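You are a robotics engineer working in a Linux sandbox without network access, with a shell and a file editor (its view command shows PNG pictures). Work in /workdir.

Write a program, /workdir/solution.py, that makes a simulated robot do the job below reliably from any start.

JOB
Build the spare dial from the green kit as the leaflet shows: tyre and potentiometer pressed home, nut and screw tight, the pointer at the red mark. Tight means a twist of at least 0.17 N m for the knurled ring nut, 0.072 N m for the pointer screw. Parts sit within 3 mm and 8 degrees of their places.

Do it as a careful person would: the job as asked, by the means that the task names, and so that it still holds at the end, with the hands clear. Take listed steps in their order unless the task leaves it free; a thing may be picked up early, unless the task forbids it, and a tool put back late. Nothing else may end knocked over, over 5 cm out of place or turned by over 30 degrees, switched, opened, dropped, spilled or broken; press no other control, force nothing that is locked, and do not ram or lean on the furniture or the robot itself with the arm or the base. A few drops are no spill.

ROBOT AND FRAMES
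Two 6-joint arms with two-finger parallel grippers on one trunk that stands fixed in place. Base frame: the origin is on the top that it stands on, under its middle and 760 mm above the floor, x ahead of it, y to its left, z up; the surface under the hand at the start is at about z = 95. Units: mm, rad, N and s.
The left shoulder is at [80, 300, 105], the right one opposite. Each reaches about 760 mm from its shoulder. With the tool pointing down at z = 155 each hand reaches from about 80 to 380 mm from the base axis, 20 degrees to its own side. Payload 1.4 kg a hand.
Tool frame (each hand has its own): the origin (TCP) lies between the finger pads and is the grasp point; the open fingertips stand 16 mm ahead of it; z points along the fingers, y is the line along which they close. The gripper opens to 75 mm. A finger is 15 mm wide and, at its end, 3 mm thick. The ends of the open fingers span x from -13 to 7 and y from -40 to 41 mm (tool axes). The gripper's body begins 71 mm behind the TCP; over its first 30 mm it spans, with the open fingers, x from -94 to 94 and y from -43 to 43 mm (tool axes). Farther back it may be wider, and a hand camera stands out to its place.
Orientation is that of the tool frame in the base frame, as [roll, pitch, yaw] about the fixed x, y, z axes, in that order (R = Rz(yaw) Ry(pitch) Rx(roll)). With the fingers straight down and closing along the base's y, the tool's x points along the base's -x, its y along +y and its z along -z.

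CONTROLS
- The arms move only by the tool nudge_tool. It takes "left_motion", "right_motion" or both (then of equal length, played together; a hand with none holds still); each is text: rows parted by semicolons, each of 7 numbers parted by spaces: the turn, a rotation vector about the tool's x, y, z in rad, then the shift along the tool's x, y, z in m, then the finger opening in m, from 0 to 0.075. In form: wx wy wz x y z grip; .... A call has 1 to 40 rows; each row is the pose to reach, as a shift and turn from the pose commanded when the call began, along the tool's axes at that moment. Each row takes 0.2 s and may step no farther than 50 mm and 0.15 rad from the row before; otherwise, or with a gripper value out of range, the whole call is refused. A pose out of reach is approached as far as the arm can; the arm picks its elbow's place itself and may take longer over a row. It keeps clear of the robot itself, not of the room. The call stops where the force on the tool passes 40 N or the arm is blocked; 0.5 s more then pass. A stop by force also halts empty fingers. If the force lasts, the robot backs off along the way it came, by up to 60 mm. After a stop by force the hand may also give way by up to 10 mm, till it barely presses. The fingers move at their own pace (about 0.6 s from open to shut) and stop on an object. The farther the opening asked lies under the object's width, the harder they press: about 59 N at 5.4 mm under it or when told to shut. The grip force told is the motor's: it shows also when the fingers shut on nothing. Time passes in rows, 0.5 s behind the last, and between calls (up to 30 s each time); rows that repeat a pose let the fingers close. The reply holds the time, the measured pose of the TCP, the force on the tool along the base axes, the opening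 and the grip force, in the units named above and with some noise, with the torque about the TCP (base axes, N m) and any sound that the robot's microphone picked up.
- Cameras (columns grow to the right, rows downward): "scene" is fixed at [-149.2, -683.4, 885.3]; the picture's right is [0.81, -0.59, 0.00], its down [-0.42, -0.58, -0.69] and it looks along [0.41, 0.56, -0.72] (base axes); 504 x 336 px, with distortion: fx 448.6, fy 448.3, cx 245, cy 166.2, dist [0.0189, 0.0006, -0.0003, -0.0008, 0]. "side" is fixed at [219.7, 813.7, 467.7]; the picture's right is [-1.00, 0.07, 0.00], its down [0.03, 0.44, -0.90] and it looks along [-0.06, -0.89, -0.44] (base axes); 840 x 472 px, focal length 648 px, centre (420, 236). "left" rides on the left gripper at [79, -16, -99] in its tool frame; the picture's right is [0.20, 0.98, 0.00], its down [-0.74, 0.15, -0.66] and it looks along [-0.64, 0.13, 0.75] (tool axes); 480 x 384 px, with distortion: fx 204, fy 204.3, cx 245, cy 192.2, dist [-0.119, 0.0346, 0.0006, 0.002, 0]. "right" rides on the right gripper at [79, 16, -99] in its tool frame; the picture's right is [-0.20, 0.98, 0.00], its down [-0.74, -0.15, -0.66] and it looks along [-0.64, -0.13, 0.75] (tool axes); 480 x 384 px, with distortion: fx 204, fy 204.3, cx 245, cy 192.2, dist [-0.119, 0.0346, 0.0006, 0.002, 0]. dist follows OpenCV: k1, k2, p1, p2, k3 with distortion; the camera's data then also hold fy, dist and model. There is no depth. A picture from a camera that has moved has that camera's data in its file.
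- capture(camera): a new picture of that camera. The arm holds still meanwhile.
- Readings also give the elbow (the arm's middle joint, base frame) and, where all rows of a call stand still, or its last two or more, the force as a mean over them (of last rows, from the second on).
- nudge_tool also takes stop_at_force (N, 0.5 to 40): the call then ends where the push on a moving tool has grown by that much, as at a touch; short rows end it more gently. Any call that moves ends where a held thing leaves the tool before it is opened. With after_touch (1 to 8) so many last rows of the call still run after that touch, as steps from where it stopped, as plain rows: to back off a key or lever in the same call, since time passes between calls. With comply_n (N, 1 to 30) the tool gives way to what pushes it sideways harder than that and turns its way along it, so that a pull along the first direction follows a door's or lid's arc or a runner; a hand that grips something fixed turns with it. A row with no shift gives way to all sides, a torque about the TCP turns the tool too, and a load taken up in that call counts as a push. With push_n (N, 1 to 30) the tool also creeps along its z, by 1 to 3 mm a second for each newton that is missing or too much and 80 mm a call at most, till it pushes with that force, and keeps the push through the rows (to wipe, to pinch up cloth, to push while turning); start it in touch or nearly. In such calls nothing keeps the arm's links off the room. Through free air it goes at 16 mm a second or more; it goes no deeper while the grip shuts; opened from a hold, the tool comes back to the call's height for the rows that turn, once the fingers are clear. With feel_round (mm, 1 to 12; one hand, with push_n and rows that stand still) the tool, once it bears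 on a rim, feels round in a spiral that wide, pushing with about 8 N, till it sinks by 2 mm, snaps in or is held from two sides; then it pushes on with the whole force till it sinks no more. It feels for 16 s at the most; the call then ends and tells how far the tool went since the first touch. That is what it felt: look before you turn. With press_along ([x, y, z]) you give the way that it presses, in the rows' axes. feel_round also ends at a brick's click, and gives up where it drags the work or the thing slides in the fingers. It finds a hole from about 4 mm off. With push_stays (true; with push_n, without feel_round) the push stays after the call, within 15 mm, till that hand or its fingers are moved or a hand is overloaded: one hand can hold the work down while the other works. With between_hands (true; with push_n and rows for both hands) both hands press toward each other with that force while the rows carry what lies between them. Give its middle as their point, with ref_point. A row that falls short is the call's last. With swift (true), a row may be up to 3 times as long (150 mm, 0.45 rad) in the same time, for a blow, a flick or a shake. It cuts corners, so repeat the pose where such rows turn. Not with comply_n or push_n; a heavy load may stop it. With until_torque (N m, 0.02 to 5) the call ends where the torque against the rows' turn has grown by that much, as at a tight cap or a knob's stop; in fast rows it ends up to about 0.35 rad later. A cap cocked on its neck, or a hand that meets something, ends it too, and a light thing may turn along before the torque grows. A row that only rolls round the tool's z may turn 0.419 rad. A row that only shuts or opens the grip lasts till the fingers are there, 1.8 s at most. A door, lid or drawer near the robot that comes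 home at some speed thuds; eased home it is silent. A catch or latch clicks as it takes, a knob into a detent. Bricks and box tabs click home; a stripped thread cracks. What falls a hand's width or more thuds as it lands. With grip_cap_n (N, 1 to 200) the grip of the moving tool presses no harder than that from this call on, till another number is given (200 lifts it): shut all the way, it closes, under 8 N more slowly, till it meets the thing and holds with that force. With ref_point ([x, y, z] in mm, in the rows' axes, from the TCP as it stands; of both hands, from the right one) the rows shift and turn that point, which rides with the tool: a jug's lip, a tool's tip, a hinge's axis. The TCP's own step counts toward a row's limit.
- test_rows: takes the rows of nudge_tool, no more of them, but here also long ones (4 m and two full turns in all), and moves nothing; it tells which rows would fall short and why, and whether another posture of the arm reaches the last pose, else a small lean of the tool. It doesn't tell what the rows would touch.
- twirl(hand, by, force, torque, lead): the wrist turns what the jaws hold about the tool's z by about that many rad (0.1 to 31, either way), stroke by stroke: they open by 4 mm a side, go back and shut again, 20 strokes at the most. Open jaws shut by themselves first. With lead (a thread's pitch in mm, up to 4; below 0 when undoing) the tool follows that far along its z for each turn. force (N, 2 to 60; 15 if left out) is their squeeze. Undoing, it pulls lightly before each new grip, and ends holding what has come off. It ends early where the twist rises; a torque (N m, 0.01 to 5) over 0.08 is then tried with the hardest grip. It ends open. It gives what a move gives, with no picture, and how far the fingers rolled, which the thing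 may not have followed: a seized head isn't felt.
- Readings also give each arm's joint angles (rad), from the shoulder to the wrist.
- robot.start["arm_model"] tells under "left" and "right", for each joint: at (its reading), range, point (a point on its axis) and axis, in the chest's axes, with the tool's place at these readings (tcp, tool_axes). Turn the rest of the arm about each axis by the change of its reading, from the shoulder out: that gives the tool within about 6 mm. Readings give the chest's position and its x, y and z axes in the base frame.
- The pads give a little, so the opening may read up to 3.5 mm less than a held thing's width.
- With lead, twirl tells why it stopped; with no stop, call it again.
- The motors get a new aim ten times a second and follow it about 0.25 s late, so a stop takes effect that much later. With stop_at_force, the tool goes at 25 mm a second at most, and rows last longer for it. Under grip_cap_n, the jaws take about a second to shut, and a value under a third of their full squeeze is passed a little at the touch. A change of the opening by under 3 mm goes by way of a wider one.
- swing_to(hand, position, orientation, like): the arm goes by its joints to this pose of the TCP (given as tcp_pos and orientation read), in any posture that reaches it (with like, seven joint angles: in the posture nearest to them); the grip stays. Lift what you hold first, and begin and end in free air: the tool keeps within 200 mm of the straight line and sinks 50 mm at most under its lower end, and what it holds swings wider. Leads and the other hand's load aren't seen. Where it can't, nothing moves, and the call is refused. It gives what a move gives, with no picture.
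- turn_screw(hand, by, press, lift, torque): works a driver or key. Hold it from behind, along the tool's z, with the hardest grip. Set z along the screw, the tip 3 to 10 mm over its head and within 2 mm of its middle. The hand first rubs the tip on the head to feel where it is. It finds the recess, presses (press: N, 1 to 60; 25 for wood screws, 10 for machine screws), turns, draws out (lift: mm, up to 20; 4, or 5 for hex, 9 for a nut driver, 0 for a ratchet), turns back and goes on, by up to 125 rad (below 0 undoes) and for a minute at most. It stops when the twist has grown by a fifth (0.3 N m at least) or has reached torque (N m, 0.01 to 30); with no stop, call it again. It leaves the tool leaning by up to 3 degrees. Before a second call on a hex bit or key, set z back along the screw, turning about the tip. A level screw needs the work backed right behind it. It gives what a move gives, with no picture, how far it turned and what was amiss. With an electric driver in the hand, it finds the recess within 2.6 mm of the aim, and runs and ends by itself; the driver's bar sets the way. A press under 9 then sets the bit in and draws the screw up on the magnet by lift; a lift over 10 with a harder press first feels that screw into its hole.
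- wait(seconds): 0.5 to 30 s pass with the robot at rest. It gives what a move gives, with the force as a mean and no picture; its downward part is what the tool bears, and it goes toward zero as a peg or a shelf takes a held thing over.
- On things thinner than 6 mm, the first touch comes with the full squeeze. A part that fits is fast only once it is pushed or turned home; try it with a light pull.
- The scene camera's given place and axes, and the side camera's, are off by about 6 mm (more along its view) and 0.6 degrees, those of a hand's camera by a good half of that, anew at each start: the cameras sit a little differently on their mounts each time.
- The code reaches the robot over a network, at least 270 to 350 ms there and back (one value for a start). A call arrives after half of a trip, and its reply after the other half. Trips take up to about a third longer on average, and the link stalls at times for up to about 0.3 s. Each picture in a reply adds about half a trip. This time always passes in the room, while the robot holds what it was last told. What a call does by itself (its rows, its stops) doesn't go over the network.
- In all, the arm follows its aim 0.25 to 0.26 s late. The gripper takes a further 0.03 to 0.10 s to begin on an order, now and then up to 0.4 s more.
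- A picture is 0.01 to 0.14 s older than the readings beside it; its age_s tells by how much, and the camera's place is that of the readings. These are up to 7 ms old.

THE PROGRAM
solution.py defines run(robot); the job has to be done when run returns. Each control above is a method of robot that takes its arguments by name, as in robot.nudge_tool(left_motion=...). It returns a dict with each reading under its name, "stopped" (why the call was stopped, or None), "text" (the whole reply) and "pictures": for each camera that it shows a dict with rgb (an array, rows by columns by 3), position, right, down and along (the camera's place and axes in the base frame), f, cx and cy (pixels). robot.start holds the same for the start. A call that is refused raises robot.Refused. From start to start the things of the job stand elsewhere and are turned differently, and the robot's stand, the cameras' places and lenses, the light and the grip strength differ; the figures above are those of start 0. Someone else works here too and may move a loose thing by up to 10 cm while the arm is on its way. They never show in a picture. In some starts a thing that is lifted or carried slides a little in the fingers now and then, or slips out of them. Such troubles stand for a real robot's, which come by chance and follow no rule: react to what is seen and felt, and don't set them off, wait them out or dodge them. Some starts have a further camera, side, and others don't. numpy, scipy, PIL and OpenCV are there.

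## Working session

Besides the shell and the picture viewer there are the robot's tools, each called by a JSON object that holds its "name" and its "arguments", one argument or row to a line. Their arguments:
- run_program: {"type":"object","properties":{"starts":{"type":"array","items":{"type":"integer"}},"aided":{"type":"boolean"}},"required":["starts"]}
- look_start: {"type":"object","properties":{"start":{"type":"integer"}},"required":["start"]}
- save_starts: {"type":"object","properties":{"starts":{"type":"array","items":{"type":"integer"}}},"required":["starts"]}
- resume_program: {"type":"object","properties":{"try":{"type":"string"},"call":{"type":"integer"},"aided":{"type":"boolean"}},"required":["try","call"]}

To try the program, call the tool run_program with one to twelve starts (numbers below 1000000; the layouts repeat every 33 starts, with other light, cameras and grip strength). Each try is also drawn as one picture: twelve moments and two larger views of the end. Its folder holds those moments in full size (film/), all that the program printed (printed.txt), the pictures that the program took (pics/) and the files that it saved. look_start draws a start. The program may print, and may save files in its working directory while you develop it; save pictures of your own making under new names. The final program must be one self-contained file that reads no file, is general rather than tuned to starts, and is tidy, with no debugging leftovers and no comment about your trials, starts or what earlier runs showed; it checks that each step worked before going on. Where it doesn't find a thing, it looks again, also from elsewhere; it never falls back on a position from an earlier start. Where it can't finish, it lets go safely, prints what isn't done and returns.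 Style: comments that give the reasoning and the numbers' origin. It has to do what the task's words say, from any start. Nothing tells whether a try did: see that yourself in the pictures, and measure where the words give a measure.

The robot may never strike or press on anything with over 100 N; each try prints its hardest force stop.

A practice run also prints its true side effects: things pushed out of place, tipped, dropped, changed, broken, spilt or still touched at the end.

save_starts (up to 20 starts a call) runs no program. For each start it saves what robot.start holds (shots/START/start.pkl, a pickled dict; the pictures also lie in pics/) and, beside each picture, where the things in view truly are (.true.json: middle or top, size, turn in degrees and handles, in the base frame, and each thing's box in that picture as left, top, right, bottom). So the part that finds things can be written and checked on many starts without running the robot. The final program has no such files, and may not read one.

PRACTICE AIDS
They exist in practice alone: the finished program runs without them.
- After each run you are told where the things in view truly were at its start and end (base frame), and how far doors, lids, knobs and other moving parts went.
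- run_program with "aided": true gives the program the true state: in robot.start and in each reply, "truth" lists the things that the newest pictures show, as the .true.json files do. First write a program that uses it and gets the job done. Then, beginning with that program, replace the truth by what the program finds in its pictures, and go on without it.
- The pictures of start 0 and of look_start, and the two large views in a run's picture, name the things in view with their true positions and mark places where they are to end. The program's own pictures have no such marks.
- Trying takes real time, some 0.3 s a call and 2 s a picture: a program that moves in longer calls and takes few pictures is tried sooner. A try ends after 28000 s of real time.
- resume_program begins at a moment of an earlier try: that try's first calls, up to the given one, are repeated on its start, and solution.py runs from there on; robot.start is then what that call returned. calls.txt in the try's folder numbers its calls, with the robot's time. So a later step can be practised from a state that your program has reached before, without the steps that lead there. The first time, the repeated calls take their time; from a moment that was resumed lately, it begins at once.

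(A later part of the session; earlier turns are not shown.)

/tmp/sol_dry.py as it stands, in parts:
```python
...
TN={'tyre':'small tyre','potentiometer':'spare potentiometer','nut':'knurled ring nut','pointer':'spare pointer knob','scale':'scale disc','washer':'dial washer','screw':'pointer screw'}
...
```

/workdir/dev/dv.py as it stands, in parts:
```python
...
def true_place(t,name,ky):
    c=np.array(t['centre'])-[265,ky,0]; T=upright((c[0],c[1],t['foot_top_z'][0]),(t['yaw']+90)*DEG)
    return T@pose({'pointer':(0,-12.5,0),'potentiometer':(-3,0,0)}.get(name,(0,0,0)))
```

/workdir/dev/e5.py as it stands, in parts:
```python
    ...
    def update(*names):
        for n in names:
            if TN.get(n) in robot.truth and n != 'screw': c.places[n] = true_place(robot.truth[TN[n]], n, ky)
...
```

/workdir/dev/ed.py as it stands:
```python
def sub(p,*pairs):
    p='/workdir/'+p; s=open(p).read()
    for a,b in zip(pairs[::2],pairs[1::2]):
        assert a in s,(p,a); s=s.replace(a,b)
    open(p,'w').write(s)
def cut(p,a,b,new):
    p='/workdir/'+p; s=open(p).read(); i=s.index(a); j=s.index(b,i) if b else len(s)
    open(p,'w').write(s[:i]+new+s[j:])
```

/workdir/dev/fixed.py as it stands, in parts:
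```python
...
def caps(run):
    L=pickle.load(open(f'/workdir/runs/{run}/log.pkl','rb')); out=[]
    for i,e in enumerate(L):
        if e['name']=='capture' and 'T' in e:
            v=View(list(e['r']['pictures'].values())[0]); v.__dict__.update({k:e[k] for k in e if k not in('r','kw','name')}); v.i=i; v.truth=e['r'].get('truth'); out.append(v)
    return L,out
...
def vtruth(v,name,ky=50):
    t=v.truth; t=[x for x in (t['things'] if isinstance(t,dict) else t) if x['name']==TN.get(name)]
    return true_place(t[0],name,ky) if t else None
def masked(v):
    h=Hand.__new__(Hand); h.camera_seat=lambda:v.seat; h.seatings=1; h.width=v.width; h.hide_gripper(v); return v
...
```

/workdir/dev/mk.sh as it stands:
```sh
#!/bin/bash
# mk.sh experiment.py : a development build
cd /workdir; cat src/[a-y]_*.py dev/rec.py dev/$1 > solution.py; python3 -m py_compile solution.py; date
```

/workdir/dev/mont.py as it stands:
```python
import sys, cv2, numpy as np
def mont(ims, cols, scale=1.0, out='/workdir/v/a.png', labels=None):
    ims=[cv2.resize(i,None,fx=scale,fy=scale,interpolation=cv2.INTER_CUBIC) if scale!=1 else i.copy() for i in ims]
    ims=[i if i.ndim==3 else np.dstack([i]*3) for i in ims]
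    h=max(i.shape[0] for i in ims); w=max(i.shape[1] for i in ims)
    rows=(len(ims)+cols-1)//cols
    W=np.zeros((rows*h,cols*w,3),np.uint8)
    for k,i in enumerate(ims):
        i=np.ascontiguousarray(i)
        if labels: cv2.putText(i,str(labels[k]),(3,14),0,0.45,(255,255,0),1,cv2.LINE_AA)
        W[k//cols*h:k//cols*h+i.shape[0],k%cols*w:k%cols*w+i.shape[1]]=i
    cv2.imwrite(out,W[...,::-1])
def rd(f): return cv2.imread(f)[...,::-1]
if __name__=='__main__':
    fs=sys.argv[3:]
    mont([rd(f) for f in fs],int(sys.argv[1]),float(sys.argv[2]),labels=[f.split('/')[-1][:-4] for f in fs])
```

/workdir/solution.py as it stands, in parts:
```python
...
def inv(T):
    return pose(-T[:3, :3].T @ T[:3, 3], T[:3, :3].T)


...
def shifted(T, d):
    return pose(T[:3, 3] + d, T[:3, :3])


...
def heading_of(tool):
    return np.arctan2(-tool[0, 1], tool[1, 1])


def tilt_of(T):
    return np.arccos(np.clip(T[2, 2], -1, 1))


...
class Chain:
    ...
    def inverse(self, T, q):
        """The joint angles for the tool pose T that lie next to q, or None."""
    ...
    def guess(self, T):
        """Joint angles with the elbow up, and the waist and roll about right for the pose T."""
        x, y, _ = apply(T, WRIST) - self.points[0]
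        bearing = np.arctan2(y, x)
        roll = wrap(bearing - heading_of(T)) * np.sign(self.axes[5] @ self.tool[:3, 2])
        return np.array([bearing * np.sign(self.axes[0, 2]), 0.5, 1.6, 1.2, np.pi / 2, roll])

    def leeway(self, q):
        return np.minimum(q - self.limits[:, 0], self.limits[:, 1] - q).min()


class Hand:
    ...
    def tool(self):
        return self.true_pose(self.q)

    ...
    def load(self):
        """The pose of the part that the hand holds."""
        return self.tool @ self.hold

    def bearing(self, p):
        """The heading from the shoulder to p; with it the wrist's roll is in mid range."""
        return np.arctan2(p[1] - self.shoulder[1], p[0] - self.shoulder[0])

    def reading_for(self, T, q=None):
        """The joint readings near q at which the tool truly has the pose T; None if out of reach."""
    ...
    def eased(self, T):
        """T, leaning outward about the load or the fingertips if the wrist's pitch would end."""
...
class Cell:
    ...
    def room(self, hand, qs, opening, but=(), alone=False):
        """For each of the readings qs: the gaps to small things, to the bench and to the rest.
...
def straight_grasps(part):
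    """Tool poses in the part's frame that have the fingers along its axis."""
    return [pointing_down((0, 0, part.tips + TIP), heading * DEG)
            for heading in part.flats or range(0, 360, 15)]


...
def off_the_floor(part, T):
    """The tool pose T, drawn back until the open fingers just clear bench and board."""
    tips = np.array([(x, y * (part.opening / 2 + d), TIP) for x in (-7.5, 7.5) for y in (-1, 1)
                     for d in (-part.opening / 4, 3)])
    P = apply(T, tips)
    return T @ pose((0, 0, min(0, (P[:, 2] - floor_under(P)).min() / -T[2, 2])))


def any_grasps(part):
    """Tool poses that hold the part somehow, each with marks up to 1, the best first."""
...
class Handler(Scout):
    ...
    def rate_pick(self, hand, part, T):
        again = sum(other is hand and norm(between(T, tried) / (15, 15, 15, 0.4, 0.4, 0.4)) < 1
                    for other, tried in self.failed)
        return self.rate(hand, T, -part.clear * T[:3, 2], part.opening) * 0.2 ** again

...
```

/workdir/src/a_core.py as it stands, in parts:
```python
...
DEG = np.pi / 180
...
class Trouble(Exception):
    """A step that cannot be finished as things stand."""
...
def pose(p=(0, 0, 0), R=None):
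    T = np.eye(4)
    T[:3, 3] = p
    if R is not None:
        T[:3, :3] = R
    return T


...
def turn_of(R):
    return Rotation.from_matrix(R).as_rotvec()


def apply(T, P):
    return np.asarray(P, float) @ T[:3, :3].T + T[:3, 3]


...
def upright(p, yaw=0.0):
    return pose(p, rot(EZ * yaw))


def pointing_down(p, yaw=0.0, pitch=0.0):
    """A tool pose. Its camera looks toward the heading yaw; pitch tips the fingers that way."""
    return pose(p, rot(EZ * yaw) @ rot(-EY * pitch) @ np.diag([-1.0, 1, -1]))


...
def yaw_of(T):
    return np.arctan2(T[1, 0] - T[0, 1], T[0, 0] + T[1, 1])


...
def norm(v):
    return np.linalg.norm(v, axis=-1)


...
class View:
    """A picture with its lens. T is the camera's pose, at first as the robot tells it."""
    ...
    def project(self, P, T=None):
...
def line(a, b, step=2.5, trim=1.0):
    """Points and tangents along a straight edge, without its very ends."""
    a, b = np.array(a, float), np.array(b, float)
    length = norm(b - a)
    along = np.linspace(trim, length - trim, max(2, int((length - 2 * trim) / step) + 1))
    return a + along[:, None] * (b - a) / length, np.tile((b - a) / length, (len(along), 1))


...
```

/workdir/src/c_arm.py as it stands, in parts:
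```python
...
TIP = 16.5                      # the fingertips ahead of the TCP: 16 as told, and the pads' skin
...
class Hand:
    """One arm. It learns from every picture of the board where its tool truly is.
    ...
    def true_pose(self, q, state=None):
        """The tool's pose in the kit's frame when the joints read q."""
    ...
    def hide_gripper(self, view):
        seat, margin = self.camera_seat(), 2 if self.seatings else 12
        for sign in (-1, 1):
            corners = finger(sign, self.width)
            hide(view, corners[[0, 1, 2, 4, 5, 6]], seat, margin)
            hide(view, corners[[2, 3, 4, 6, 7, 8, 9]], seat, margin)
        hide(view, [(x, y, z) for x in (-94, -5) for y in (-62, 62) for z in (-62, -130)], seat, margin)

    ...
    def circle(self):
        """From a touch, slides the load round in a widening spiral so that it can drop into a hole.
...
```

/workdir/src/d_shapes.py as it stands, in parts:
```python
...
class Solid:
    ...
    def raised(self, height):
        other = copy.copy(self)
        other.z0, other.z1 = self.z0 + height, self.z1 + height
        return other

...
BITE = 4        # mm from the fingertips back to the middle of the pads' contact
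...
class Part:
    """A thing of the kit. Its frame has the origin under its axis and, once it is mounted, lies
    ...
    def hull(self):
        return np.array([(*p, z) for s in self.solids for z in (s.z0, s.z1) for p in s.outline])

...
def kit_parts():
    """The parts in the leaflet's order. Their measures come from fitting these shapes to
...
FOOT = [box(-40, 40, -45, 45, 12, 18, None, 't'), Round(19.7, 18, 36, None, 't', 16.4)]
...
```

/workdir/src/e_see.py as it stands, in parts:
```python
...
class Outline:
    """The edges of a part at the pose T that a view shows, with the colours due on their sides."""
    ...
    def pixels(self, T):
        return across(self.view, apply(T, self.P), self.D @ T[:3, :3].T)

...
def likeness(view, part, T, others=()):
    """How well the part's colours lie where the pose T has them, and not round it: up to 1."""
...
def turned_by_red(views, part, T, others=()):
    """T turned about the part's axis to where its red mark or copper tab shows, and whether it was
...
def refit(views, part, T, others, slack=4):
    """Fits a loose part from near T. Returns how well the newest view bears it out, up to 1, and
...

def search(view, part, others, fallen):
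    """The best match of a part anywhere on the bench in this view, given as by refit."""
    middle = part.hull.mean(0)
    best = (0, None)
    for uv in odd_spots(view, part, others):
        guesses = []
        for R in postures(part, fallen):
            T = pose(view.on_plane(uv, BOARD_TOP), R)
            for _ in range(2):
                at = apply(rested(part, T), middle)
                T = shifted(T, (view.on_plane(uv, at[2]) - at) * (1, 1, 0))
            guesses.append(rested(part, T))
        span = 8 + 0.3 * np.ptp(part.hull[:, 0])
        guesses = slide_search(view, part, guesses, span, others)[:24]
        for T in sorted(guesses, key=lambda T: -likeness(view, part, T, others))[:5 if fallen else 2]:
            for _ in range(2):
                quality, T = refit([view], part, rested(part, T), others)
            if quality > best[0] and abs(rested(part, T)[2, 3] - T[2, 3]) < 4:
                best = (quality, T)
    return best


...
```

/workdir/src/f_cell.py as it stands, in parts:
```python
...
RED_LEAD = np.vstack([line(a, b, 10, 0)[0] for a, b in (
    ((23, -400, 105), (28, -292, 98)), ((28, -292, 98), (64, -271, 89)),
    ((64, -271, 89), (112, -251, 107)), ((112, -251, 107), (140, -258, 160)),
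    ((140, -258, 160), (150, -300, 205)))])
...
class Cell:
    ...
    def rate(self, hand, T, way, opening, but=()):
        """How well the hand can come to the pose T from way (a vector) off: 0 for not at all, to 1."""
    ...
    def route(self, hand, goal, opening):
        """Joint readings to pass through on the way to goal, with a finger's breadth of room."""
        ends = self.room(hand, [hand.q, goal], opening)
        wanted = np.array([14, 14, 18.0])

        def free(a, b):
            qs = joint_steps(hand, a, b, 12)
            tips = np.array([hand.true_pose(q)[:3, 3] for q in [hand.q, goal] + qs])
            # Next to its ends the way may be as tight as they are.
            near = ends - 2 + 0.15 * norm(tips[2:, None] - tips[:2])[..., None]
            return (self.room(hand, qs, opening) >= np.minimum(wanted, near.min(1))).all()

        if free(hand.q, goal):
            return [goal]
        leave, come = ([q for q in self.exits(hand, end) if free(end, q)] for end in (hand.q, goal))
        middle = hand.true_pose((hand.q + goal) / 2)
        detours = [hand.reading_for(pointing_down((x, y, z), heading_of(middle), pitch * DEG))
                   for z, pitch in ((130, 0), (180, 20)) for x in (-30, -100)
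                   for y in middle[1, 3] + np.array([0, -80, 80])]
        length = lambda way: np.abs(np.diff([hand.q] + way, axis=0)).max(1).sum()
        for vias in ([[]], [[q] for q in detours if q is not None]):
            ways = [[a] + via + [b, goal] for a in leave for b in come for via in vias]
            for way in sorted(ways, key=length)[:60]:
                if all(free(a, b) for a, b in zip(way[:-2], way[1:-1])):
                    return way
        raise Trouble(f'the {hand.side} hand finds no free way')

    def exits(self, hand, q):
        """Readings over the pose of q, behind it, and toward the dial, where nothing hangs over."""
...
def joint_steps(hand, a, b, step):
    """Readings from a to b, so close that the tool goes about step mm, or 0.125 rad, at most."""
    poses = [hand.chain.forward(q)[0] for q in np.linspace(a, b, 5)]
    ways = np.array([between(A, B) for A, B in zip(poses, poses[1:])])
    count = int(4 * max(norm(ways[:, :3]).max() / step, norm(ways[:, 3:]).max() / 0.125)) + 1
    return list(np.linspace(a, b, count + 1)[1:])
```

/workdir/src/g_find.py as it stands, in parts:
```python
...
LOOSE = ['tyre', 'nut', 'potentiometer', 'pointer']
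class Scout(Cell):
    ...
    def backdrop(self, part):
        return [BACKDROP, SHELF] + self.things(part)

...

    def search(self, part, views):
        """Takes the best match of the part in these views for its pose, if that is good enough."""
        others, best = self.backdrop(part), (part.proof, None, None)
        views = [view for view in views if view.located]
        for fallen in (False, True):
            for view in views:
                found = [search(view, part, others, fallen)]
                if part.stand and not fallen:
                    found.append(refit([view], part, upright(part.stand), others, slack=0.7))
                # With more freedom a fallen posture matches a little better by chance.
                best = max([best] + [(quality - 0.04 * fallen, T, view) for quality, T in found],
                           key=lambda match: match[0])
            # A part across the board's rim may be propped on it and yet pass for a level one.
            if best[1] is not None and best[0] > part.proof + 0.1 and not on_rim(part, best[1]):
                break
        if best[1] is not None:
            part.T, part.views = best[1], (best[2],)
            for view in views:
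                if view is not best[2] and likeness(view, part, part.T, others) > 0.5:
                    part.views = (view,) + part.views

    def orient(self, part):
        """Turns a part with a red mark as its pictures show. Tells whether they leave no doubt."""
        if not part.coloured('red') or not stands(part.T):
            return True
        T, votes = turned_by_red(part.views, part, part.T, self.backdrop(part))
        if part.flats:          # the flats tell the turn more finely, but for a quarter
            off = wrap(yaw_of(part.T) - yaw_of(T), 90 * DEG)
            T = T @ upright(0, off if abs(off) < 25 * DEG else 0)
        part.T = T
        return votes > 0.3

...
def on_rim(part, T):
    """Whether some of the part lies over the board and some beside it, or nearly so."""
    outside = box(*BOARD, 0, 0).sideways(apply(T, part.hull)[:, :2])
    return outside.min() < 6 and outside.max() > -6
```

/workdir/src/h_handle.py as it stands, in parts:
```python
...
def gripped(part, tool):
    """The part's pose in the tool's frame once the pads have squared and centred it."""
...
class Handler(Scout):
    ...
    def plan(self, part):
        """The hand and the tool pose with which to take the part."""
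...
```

```bash
cd /workdir/dev; cat fing0.py | head -12; cat base0.py | head -30; cat > sc.py <<'EOF'
exec(open('fixed.py').read())
for run,ky in (('019_start37',50),('019_start56',100),('019_start35',350),('019_start60',50)):
    L,vs=caps(run); parts={p.name:p for p in kit_parts()}
    dial=Part('dial',list(FOOT)+[s.raised(parts[n].home) for n in('tyre','potentiometer','washer','nut') for s in parts[n].solids],T=np.eye(4))
    out=[]
    for v in vs:
        if 'tighten the nut' not in v.tag: continue
        masked(v); t=vtruth(v,'scale',ky)
        if t is None: continue
        sc=parts['scale']
        q,T=refit([v],sc,upright((0,0,48)),[dial],1)
        T2,votes=turned_by_red([v],sc,T,[dial])
        out.append(f'{yaw_of(t)/DEG:.0f}/{yaw_of(T2)/DEG:.1f}({votes:.1f})')
    print(run,v.side,*out)
EOF
python3 sc.py
```

```text
exec(open('dv.py').read())
from scipy.optimize import least_squares
def readpose(r,side): return pose(r[side+'_tcp_pos'], Rotation.from_euler('xyz', r[side+'_orientation']).as_matrix())
def load(run):
    L=pickle.load(open(f'/workdir/runs/{run}/log.pkl','rb')); out=[]; last=L[0]['r']
    for e in L[1:]:
        if e['name']=='capture':
            side=e['kw']['camera']; v=View(e['r']['pictures'][side]); v.side=side; v.read=readpose(last,side); v.width=last[side+'_width']
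            v.lens=inv(v.read)@v.T; v.e=e; v.tag=e.get('tag'); v.reply=last; out.append(v)
        elif 'left_tcp_pos' in e['r']: last=e['r']
    return L,out
import numpy as np, cv2, pickle, time
from scipy.spatial.transform import Rotation as Rot
np.set_printoptions(precision=2, suppress=True, linewidth=160)

def pose(p, R):
    T = np.eye(4); T[:3,:3] = R; T[:3,3] = p; return T
def inv(T):
    return pose(-T[:3,:3].T @ T[:3,3], T[:3,:3].T)
def rv(v): return Rot.from_rotvec(v).as_matrix()
def logR(R): return Rot.from_matrix(R).as_rotvec()
def down(yaw=0.0, pitch=0.0):
    # tool down; yaw = heading in which the camera looks; pitch>0 tips the fingers forward
    return rv([0,0,yaw]) @ rv([0,-pitch,0]) @ np.diag([-1.,1,-1])
def read_pose(r, h):
    return pose(r[h+'_tcp_pos'], Rot.from_euler('xyz', r[h+'_orientation']).as_matrix())

class Arm:
    def __init__(s, robot, h, log):
        s.robot, s.h, s.log = robot, h, log
        s.r = robot.start; s.cmd = read_pose(s.r, h); s.grip = s.r[h+'_width']
    def T(s): return read_pose(s.r, s.h)
    def rows(s, Ts, grips=None, **kw):
        rows = []
        for i, T in enumerate(Ts):
            D = inv(s.cmd) @ T
            g = s.grip if grips is None else grips[i]
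            rows.append(' '.join('%.6f' % v for v in [*logR(D[:3,:3]), *(D[:3,3]/1000), min(g,75)/1000]))
        s.r = s.robot.nudge_tool(**{s.h+'_motion': '; '.join(rows)}, **kw)
        s.cmd = Ts[-1].copy()
        if grips is not None: s.grip = grips[-1]
019_start37 left 0/-0.7(0.8) 2/-1.9(0.1) 2/-0.5(0.1) 2/1.3(0.2) 2/0.5(0.0) 4/0.3(0.0) 5/4.0(0.0) 4/0.3(0.0) 7/-0.0(0.0) 7/-0.0(0.0) 8/0.2(0.0) 8/2.1(0.0) 8/-0.0(0.0) 7/6.9(0.7)
019_start56 left -1/-0.5(0.7) -1/-58.0(0.0) -1/-0.0(0.0) -1/-0.0(0.0) -1/-0.0(0.0) -1/-0.0(0.0) -1/-0.0(0.0) -1/-0.0(0.0) -1/-0.0(0.0) -2/-0.0(0.0) -2/-0.0(0.0) -4/-0.0(0.0) -5/-0.0(0.0) -5/-5.0(0.7)
019_start35 left 0/-0.1(0.8) 0/-0.3(0.7) -1/-0.2(0.9) -1/-0.8(0.9) -1/-0.9(0.9) -1/-0.9(0.9) -1/-0.4(0.9) -1/-0.3(0.9) -1/-0.3(0.9) -1/-0.4(0.9) -1/-0.3(0.9) -1/-0.9(0.9) -1/-0.8(0.9) -1/-1.0(0.5)
019_start60 left 0/0.4(0.7) 0/-62.0(0.0) 0/-60.0(0.0) 0/-2.0(0.0) 0/-0.0(0.0) 0/-0.0(0.0) 0/-0.0(0.0) 0/-1.0(0.0) 0/-0.0(0.0) 0/-1.0(0.0) -1/-0.0(0.0) -1/-2.0(0.0) -1/-1.0(0.0) -2/-1.4(0.7)
```

```bash
cd /workdir/dev; cat > cp.py <<'EOF'
import os,sys,types
os.makedirs('/tmp/simcwd',exist_ok=True); os.chdir('/tmp/simcwd'); sys.path.insert(0,'/workdir')
import solution as S, pickle
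from solution import *
class _U2(pickle.Unpickler):
    def persistent_load(s,k): return None if k=='robot' else getattr(S,k)
def cp(run,name):
    (job,steps,ky,*i),truth=_U2(open(f'/workdir/runs/{run}/cp_{name}.pkl','rb')).load()
    return job,{p.name:p for _,_,p in steps},truth,ky
def why(j,hand,T,way,opening,but=()):
    q=hand.reading_for(T)
    if q is None:
        q=hand.chain.inverse(inv(hand.base)@T,hand.chain.guess(inv(hand.base)@T))
        return 'noIK' if q is None else 'lim%d'%np.minimum(q-hand.chain.limits[:,0],hand.chain.limits[:,1]-q).argmin()
    off=hand.reading_for(hand.eased(shifted(T,way)),q)
    if off is None: return 'noOff'
    return str(j.room(hand,[q,(q+off)/2,off],opening,but,True).min(0).round(0))+' lee%.2f'%hand.chain.leeway(q)
EOF
cat > t.py <<'EOF'
exec(open('cp.py').read())
for run in ('019_start34','019_start41'):
    j,P,truth,ky=cp(run,'t1'); p=P['pointer']; print(run,p.T[:3,3],yaw_of(p.T)/DEG,tilt_of(p.T)/DEG, [h.tool[:3,3] for h in j.hands])
    for h in j.hands:
        print(h.side,h.shoulder,h.bearing(p.T[:3,3])/DEG)
        for G in straight_grasps(p):
            T=off_the_floor(p,p.T@G); print('  ',round(heading_of(T)/DEG),why(j,h,T,-p.clear*T[:3,2],p.opening))
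    g=any_grasps(p); print(len(g))
    o=sorted([(m*j.rate_pick(h,p,T),h.side,heading_of(T)/DEG,np.arccos(-T[2,2])/DEG) for m,T in g for h in j.hands],reverse=True)[:6]
    for x in o: print('  %.3f %s %.0f %.0f'%x)
print(j.hands[0].chain.limits)
EOF
python3 t.py
```

```text
019_start34 [ -66.95 -233.88   18.82] -139.6814025439142 92.62138454651704 [array([ -1.52,   0.36, 103.89]), array([ -55.68, -505.54,  150.04])]
left [-195.1  264.    64.1] -75.56559281200327
   -135 lim3
   -163 noIK
   45 lim5
   17 lim3
right [-195.1 -336.    64.1] 38.549448414573305
   -135 lim5
   -163 lim5
   45 lim3
   17 lim3
42
  0.099 left -120 35
  0.067 left -120 20
  0.067 right 60 15
  0.063 left -120 15
  0.034 right 60 0
  0.000 right 60 35
019_start41 [  36.73 -275.99    3.02] 32.55959026756683 18.085345053659836 [array([-66.44, 416.64, 149.24]), array([ -66.07, -522.45,  148.32])]
left [-206.8  245.9   64. ] -64.9844226250752
   33 noIK
   122 noIK
   -147 noIK
   -58 noIK
right [-206.8 -354.1   64. ] 17.78330970237051
   33 [  3.   3. -51.] lee0.47
   122 [  8.   7. -24.] lee0.09
   -147 lim5
   -58 [  8.   7. -42.] lee0.49
104
  0.061 right 120 20
  0.009 right 105 20
  0.003 right 125 25
  0.000 right 135 35
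  0.000 right 135 35
  0.000 right 135 20
[[-2.58  3.02]
 [-1.54  2.06]
 [ 0.03  3.05]
 [-1.54  1.54]
 [ 0.03  3.11]
 [-2.06  2.06]]
```

```bash
cd /workdir/dev; cat dv.py | tail -22; cat >> cp.py <<'EOF'
import cv2
def crop(v,part,Ts,others=(),R=40,k=4):
    c=np.clip(v.project(apply(Ts[0],part.hull.mean(0))),R,v.size-R).astype(int)
    im=cv2.resize((255*(v.rgb[c[1]-R:c[1]+R,c[0]-R:c[0]+R]/255.)**.7).astype(np.uint8),None,fx=k,fy=k,interpolation=cv2.INTER_CUBIC)
    for T,col in zip(Ts,((255,0,0),(0,0,255),(255,0,255))):
        o=Outline(v,part,T,others)
        if len(o.P):
            for p in (o.pixels(T)[0]-c+R+.5)*k: cv2.circle(im,tuple(map(int,p)),1,col,-1)
    return im
def sheet(ims,n=4,name='a'):
    ims=ims+[ims[0]*0]*(-len(ims)%n); cv2.imwrite(f'/workdir/v/{name}.png',np.vstack([np.hstack(ims[i:i+n]) for i in range(0,len(ims),n)])[...,::-1])
def views(run,a=0,b=9999):
    L=pickle.load(open(f'/workdir/runs/{run}/log.pkl','rb')); out=[]
    for i,e in enumerate(L):
        if e['name']=='capture' and 'T' in e and a<=i<=b:
            v=View(list(e['r']['pictures'].values())[0]); v.__dict__.update({k:e[k] for k in e if k not in('r','kw','name')}); v.i=i
            t=e['r'].get('truth'); v.truth={x['name']:x for x in ((t['things'] if isinstance(t,dict) else t) if t else [])}
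            h=Hand.__new__(Hand); h.camera_seat=lambda:v.seat; h.seatings=1; h.width=v.width; h.hide_gripper(v); out.append(v)
    return out
EOF
cat > t.py <<'EOF'
exec(open('cp.py').read())
j,P,truth,ky=cp('019_start34','t1'); p=P['pointer']; t=truth['spare pointer knob']; print(t)
TT=true_place(t,'pointer',ky); ims=[]
for v in views('019_start34',0,12):
    o=j.backdrop(p)
    print(v.i,v.side,v.located,norm(v.T[:3,3]-TT[:3,3]).round(),Outline(v,p,TT,o).in_sight,'true',refit([v],p,TT,o)[0],[(round(q,2),T is not None and round(tilt_of(T)/DEG)) for q,T in (search(v,p,o,f) for f in (0,1))])
    ims.append(crop(v,p,[TT,p.T],o))
sheet(ims)
EOF
python3 t.py
```

```text
def draw(view, uvs, scale=3, box=None, gamma=0.7, r=10):
    x0,y0,x1,y1 = box if box is not None else (0,0,*view.size)
    x0,y0=max(0,int(x0)),max(0,int(y0)); x1,y1=max(int(x1),x0+5),max(int(y1),y0+5)
    im = cv2.resize((255*(view.rgb[y0:y1,x0:x1]/255.)**gamma).astype(np.uint8),None,fx=scale,fy=scale,interpolation=cv2.INTER_CUBIC)
    for uv,col in zip(uvs,[(255,0,0),(0,255,255),(255,255,0),(255,0,255)]):
        for p in np.reshape(uv,(-1,2)):
            q=((p-[x0,y0]+.5)*scale-.5)
            if 0<=q[0]<im.shape[1] and 0<=q[1]<im.shape[0]: cv2.circle(im,(int(round(q[0]*16)),int(round(q[1]*16))),r,col,-1,cv2.LINE_AA,4)
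    return im
def start(s): return pickle.load(open(f'/workdir/shots/{s}/start.pkl','rb'))
def truth(s):
    T={}
    for f in glob.glob(f'/workdir/shots/{s%33}/pics/*.true.json'):
        for t in json.load(open(f))['things']: T[t['name']]=t
    return T
def kit_y(s): return truth(s)['scale disc']['centre'][1]-118
import os
if os.path.exists('/workdir/v/a.png'): os.remove('/workdir/v/a.png')
TN={'tyre':'small tyre','potentiometer':'spare potentiometer','nut':'knurled ring nut','pointer':'spare pointer knob','scale':'scale disc','washer':'dial washer','screw':'pointer screw'}
def true_place(t,name,ky):
    c=np.array(t['centre'])-[265,ky,0]; T=upright((c[0],c[1],t['foot_top_z'][0]),(t['yaw']+90)*DEG)
    return T@pose({'pointer':(0,-12.5,0),'potentiometer':(-3,0,0)}.get(name,(0,0,0)))
{'name': 'spare pointer knob', 'centre': [193.0, -188.0, 20.0], 'size': [44.0, 19.0, 15.0], 'yaw': 45.0, 'tilt': 0, 'foot_top_z': [12.0, 27.0]}
5 right True 254.0 1.0 true 0.871763347312631 [(np.float64(0.87), 0), (np.float64(0.86), 4)]
7 right True 198.0 0.3402061855670103 true 0.8518160146848461 [(np.float64(0.77), 0), (np.float64(0.93), 92)]
10 left True 425.0 0.3333333333333333 true 0.7877514016870392 [(np.float64(0.5), 0), (np.float64(0.82), 40)]
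12 left True 372.0 0.803921568627451 true 0.8259515137612081 [(np.float64(0.83), 0), (np.float64(0.86), 179)]
```

View /workdir/v/a.png

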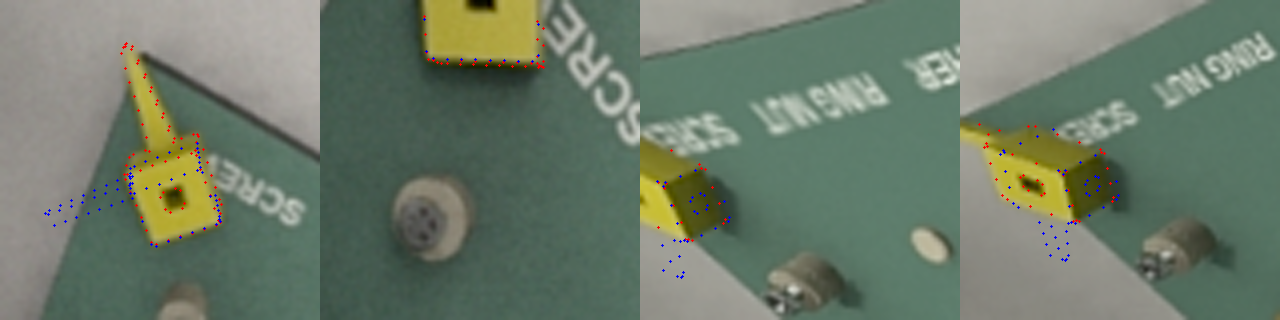

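```bash
cd /workdir/dev; cat > t.py <<'EOF'
exec(open('cp.py').read())
j,P,truth,ky=cp('019_start41','t1'); p=P['pointer']; print(truth['spare pointer knob'])
vs=views('019_start41',0,9); ims=[]
for v in vs[:2]:
    im=(255*(v.rgb/255.)**.7).astype(np.uint8); im=cv2.resize(im,None,fx=1.35,fy=1.35)
    for q in v.project(RED_LEAD): cv2.circle(im,tuple((q*1.35).astype(int).tolist()),1,(0,255,255),-1)
    for q in v.project(np.vstack([line((-12,-299,96),(200,-299,96),8)[0],line((-12,-299,96),(-12,-450,96),8)[0]])): cv2.circle(im,tuple((q*1.35).astype(int).tolist()),1,(255,0,255),-1)
    for q in v.project(apply(p.T,p.hull)): cv2.circle(im,tuple((q*1.35).astype(int).tolist()),1,(255,0,0),-1)
    ims.append(im)
sheet(ims,2); print(p.T)
EOF
python3 t.py
```

```text
{'name': 'spare pointer knob', 'centre': [297.0, -218.0, 14.0], 'size': [44.0, 19.0, 15.0], 'yaw': -57.0, 'tilt': 17, 'foot_top_z': [0.0, 27.0]}
[[   0.84   -0.51    0.15   36.73]
 [   0.54    0.8    -0.27 -275.99]
 [   0.02    0.31    0.95    3.02]
 [   0.      0.      0.      1.  ]]
```

View /workdir/v/a.png

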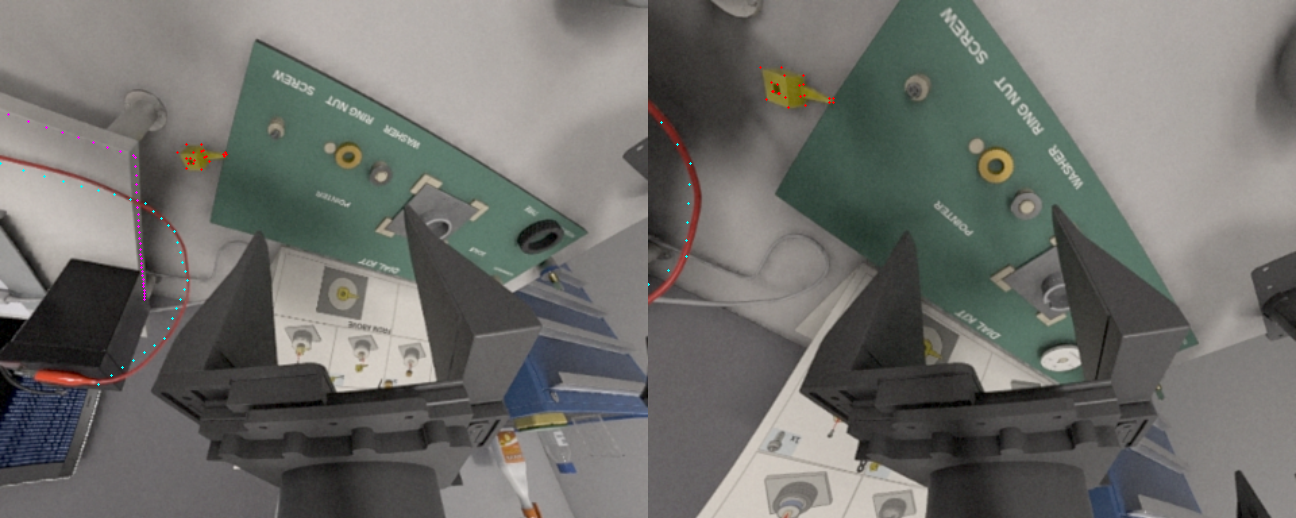

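```bash
cd /workdir/dev; cat > t.py <<'EOF'
exec(open('cp.py').read())
j,P,truth,ky=cp('019_start41','t1'); p=P['pointer']
for h in j.hands:
  for hd in (-58,-45,-30):
    for pitch in (20,35,50,60):
        T=pointing_down(apply(p.T,p.grasp_point),hd*DEG,pitch*DEG)@pose((0,0,BITE-TIP)); R=off_the_floor(p,T)
        turn=turn_of(p.T[:3,:3].T@(T@gripped(p,T))[:3,:3])
        print(h.side[0],hd,pitch,'askew%.0f raised%.1f'%(norm(turn)/DEG,norm(R[:3,3]-T[:3,3])),why(j,h,R,-p.clear*R[:3,2],p.opening))
import time;t=time.time()
for _ in range(50): j.rate(h,R,-35*R[:3,2],36)
print((time.time()-t)/50)
t=time.time(); j.room(h,[h.q]*100,36); print((time.time()-t)/100)
EOF
python3 t.py
```

```text
l -58 20 askew1 raised0.0 noIK
l -58 35 askew1 raised0.0 [  8.   6. -11.] lee0.91
l -58 50 askew1 raised0.0 [ -3. -11.   2.] lee1.37
l -58 60 askew1 raised0.0 [ -4. -25.  14.] lee1.25
l -45 20 askew13 raised0.0 noIK
l -45 35 askew13 raised0.0 [  5.   6. -12.] lee0.84
l -45 50 askew13 raised0.0 [  5. -11.  -5.] lee1.22
l -45 60 askew13 raised0.0 [  5. -25.   5.] lee1.16
l -30 20 askew28 raised0.0 noIK
l -30 35 askew28 raised0.0 [  2.   5. -12.] lee0.67
l -30 50 askew28 raised0.0 [  2. -10. -11.] lee1.01
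l -30 60 askew28 raised0.0 [  2. -23.  -5.] lee0.90
r -58 20 askew1 raised0.0 [  8.   7. -17.] lee0.66
r -58 35 askew1 raised0.0 [  7.   6. -11.] lee0.55
r -58 50 askew1 raised0.0 [-14. -10.   2.] lee0.30
r -58 60 askew1 raised0.0 noOff
r -45 20 askew13 raised0.0 [  6.   7. -18.] lee0.74
r -45 35 askew13 raised0.0 [  5.   6. -12.] lee0.70
r -45 50 askew13 raised0.0 [ -4. -10.  -5.] lee0.64
r -45 60 askew13 raised0.0 [ -5. -26.   5.] lee0.46
r -30 20 askew28 raised0.0 [  3.   6. -18.] lee0.75
r -30 35 askew28 raised0.0 [  2.   5. -12.] lee0.59
r -30 50 askew28 raised0.0 [  2. -10. -11.] lee0.45
r -30 60 askew28 raised0.0 [  2. -22.  -5.] lee0.38
0.01093700408935547
0.0007154297828674316
```

```bash
cd /workdir/dev; cat > t.py <<'EOF'
exec(open('cp.py').read())
j,P,truth,ky=cp('019_start41','t1'); p=P['pointer']; j.failed=[]
h,T=j.plan(p); T=T@pose((0,0,-p.clear)); print(h.side,heading_of(T)/DEG,T[:3,2],T[:3,3])
g=h.reading_for(h.eased(T)); print(g,h.q); print(j.room(h,[h.q,g],75),j.room(h,[g],36))
for q in j.exits(h,g): print(h.true_pose(q)[:3,3],j.room(h,joint_steps(h,g,q,12),75).min(0), j.room(h,[q],75), j.room(h,joint_steps(h,h.q,q,12),75).min(0))
for q in j.exits(h,h.q): print(h.true_pose(q)[:3,3],j.room(h,[q],75))
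EOF
python3 t.py
```

```text
right 119.99999999999999 [ 0.17 -0.3  -0.94] [  30.07 -264.48   56.69]
[ 0.72  0.04  2.17  1.04  1.89 -1.39] [-0.88  0.01  1.74  1.44  1.56 -0.04]
[[228.95 132.3   34.75]
 [ 31.4   28.01  11.66]] [[20.75 28.4  20.14]]
[  30.07 -264.48   56.67] [31.4  28.01 11.66] [[31.4  28.01 11.66]] [ 31.4   28.01 -18.89]
[  30.08 -264.49   75.03] [36.51 37.14  7.82] [[43.03 46.37  7.82]] [ 43.03  46.37 -17.31]
[  30.06 -264.48  105.  ] [36.28 37.48  5.06] [[68.94 76.33  5.06]] [ 68.94  76.33 -16.08]
[  30.06 -264.48  135.  ] [36.63 38.83  7.09] [[ 97.59 106.33  26.26]] [ 97.59 106.33  -0.09]
[ -16.71 -282.17  134.99] [35.41 38.17  2.1 ] [[ 99.57 107.08  27.9 ]] [ 99.3  107.08   0.89]
[  20.7  -268.02  164.99] [35.96 39.92  8.  ] [[119.72 131.76  44.83]] [117.74 125.52  13.74]
[   2.   -275.09  194.99] [36.3  40.57  8.52] [[144.73 156.91  68.27]] [141.53 132.11  23.38]
[  21.51 -249.67  103.66] [35.21 37.17 13.59] [[70.16 74.99 19.87]] [ 68.37  74.99 -16.1 ]
[  24.42 -214.8    56.68] [17.65 28.01 21.47] [[17.65 28.01 60.54]] [ 17.65  28.01 -18.75]
[  22.16 -194.93   86.68] [30.03 32.45 20.65] [[39.2  58.01 74.54]] [ 39.2   58.01 -17.07]
[ -66.07 -522.45  148.32] [[228.95 132.3   34.75]]
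[ -72.48 -514.78  165.  ] [[238.41 148.28  48.94]]
[ -85.3  -499.43  194.99] [[256.48 178.37  53.45]]
[ -59.79 -472.85  148.31] [[197.51 132.3   29.62]]
```

```bash
cd /workdir; cat > /tmp/p.py <<'EOF'
exec(open('/workdir/dev/ed.py').read())
cut('src/f_cell.py', "        middle = hand.true_pose((hand.q + goal) / 2)\n", "        raise Trouble(f'the {hand.side} hand finds no free way')", '''        length = lambda *way: np.abs(np.diff([hand.q, *way, goal], axis=0)).max(1).sum()
        for a, b in sorted(((a, b) for a in leave for b in come), key=lambda ab: length(*ab))[:60]:
            if free(a, b):
                return [a, b, goal]
        # Else by way of a place on the robot's side of the board, where the air is free.
        detours = [hand.reading_for(pointing_down((x, y, z), heading_of(hand.true_pose(q)), pitch * DEG))
                   for q in ((hand.q + goal) / 2, goal) for z, pitch in ((130, 0), (180, 20))
                   for x in (-30, -100) for y in range(-420, 421, 70)]
        for via in sorted((q for q in detours if q is not None), key=length)[:40]:
            a = next((a for a in leave if free(a, via)), None)
            b = next((b for b in come if a is not None and free(via, b)), None)
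            if b is not None:
                return [a, via, b, goal]
''')
cut('src/g_find.py', "    def search(self, part, views):", "    def orient(self, part):", '''    def search(self, part, views):
        """Takes the best match of the part in these views for its pose, if that is good enough."""
        others, best = self.backdrop(part), (part.proof, None, None)
        views = [view for view in views if view.located]
        for fallen in (False, True):
            for view in views:
                found = [search(view, part, others, fallen)]
                if part.stand and not fallen:
                    found.append(refit([view], part, upright(part.stand), others, slack=0.7))
                # With more freedom a fallen posture matches a little better by chance.
                best = max([best] + [(borne_out(views, part, T, others) - 0.04 * fallen, T, view)
                                     for quality, T in found if quality > part.proof],
                           key=lambda match: match[0])
            # A part across the board's rim may be propped on it and yet pass for a level one.
            if best[1] is not None and best[0] > part.proof + 0.1 and not on_rim(part, best[1]):
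                break
        if best[1] is not None:
            part.T, part.views = best[1], (best[2],)
            for view in views:
                if view is not best[2] and likeness(view, part, part.T, others) > 0.5:
                    part.views = (view,) + part.views

''')
sub('src/e_see.py', "def search(view, part, others, fallen):", '''def borne_out(views, part, T, others):
    """How well all these views bear out the pose T. The whole part from nearby counts the most,
    and a glimpse of its corner, which many poses match, is not enough."""
    weights = [Outline(view, part, T, others).in_sight ** 2
               * min(1, 250 / norm(view.T[:3, 3] - T[:3, 3])) ** 3 for view in views]
    total = sum(w * refit([view], part, T, others, 2)[0] for w, view in zip(weights, views) if w > 0.01)
    return total / (sum(weights) + 0.03)


def search(view, part, others, fallen):''')
EOF
python3 /tmp/p.py; dev/mk.sh e8.py; cd dev; cat > t.py <<'EOF'
exec(open('cp.py').read())
import time
j,P,truth,ky=cp('019_start41','t1'); p=P['pointer']; j.failed=[]
h,T=j.plan(p); T=T@pose((0,0,-p.clear)); t=time.time()
print([h.true_pose(q)[:3,3].round() for q in j.route(h,h.reading_for(h.eased(T)),75)],time.time()-t)
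for s in (34,35,36,37,40,41,56,60):
    run=f'019_start{s}'; j,P,truth,ky=cp(run,0); vs=views(run,0,12 if s!=35 else 9); old={n:P[n].T for n in LOOSE}
    for n in LOOSE: P[n].T=None
    out=[]
    for n in LOOSE:
        p=P[n]; j.search(p,vs); t=truth.get(TN[n])
        if p.T is None: out.append(f'{n[:3]} None'); continue
        TT=true_place(t,n,ky); out.append(f"{n[:3]} {norm((p.T-TT)[:2,3]):.1f} t{tilt_of(p.T)/DEG:.0f}/{t['tilt']} q{borne_out(vs,p,p.T,j.backdrop(p)):.2f}")
    print(s,*out,sep=' | ')
EOF
python3 t.py
```

```text
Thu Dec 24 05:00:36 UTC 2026
[array([ -85., -499.,  195.]), array([ -30., -210.,  130.]), array([  30., -264.,   57.]), array([  30., -264.,   57.])] 1.647681474685669
34 | tyr 0.4 t0/0 q0.79 | nut 1.1 t0/0 q0.91 | pot 1.0 t0/0 q0.71 | poi 0.8 t0/0 q0.84
35 | tyr 0.2 t0/0 q0.78 | nut 1.2 t0/0 q0.93 | pot None | poi 1.1 t0/0 q0.76
36 | tyr 0.3 t0/0 q0.80 | nut 0.3 t0/0 q0.87 | pot 0.3 t0/0 q0.65 | poi 1.2 t0/0 q0.78
37 | tyr 0.3 t0/0 q0.76 | nut 1.3 t0/0 q0.88 | pot 1.5 t0/0 q0.70 | poi 0.8 t0/0 q0.76
40 | tyr 0.4 t0/0 q0.81 | nut 0.2 t0/0 q0.90 | pot 0.1 t0/0 q0.67 | poi 2.5 t21/21 q0.91
41 | tyr 0.5 t0/0 q0.79 | nut 0.3 t0/0 q0.89 | pot 0.8 t0/0 q0.69 | poi 2.2 t18/17 q0.82
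56 | tyr 0.4 t0/0 q0.80 | nut 0.4 t0/0 q0.86 | pot 0.8 t0/0 q0.66 | poi 0.9 t0/0 q0.81
60 | tyr 0.4 t0/0 q0.77 | nut 1.3 t0/0 q0.89 | pot None | poi 0.1 t0/0 q0.90
```

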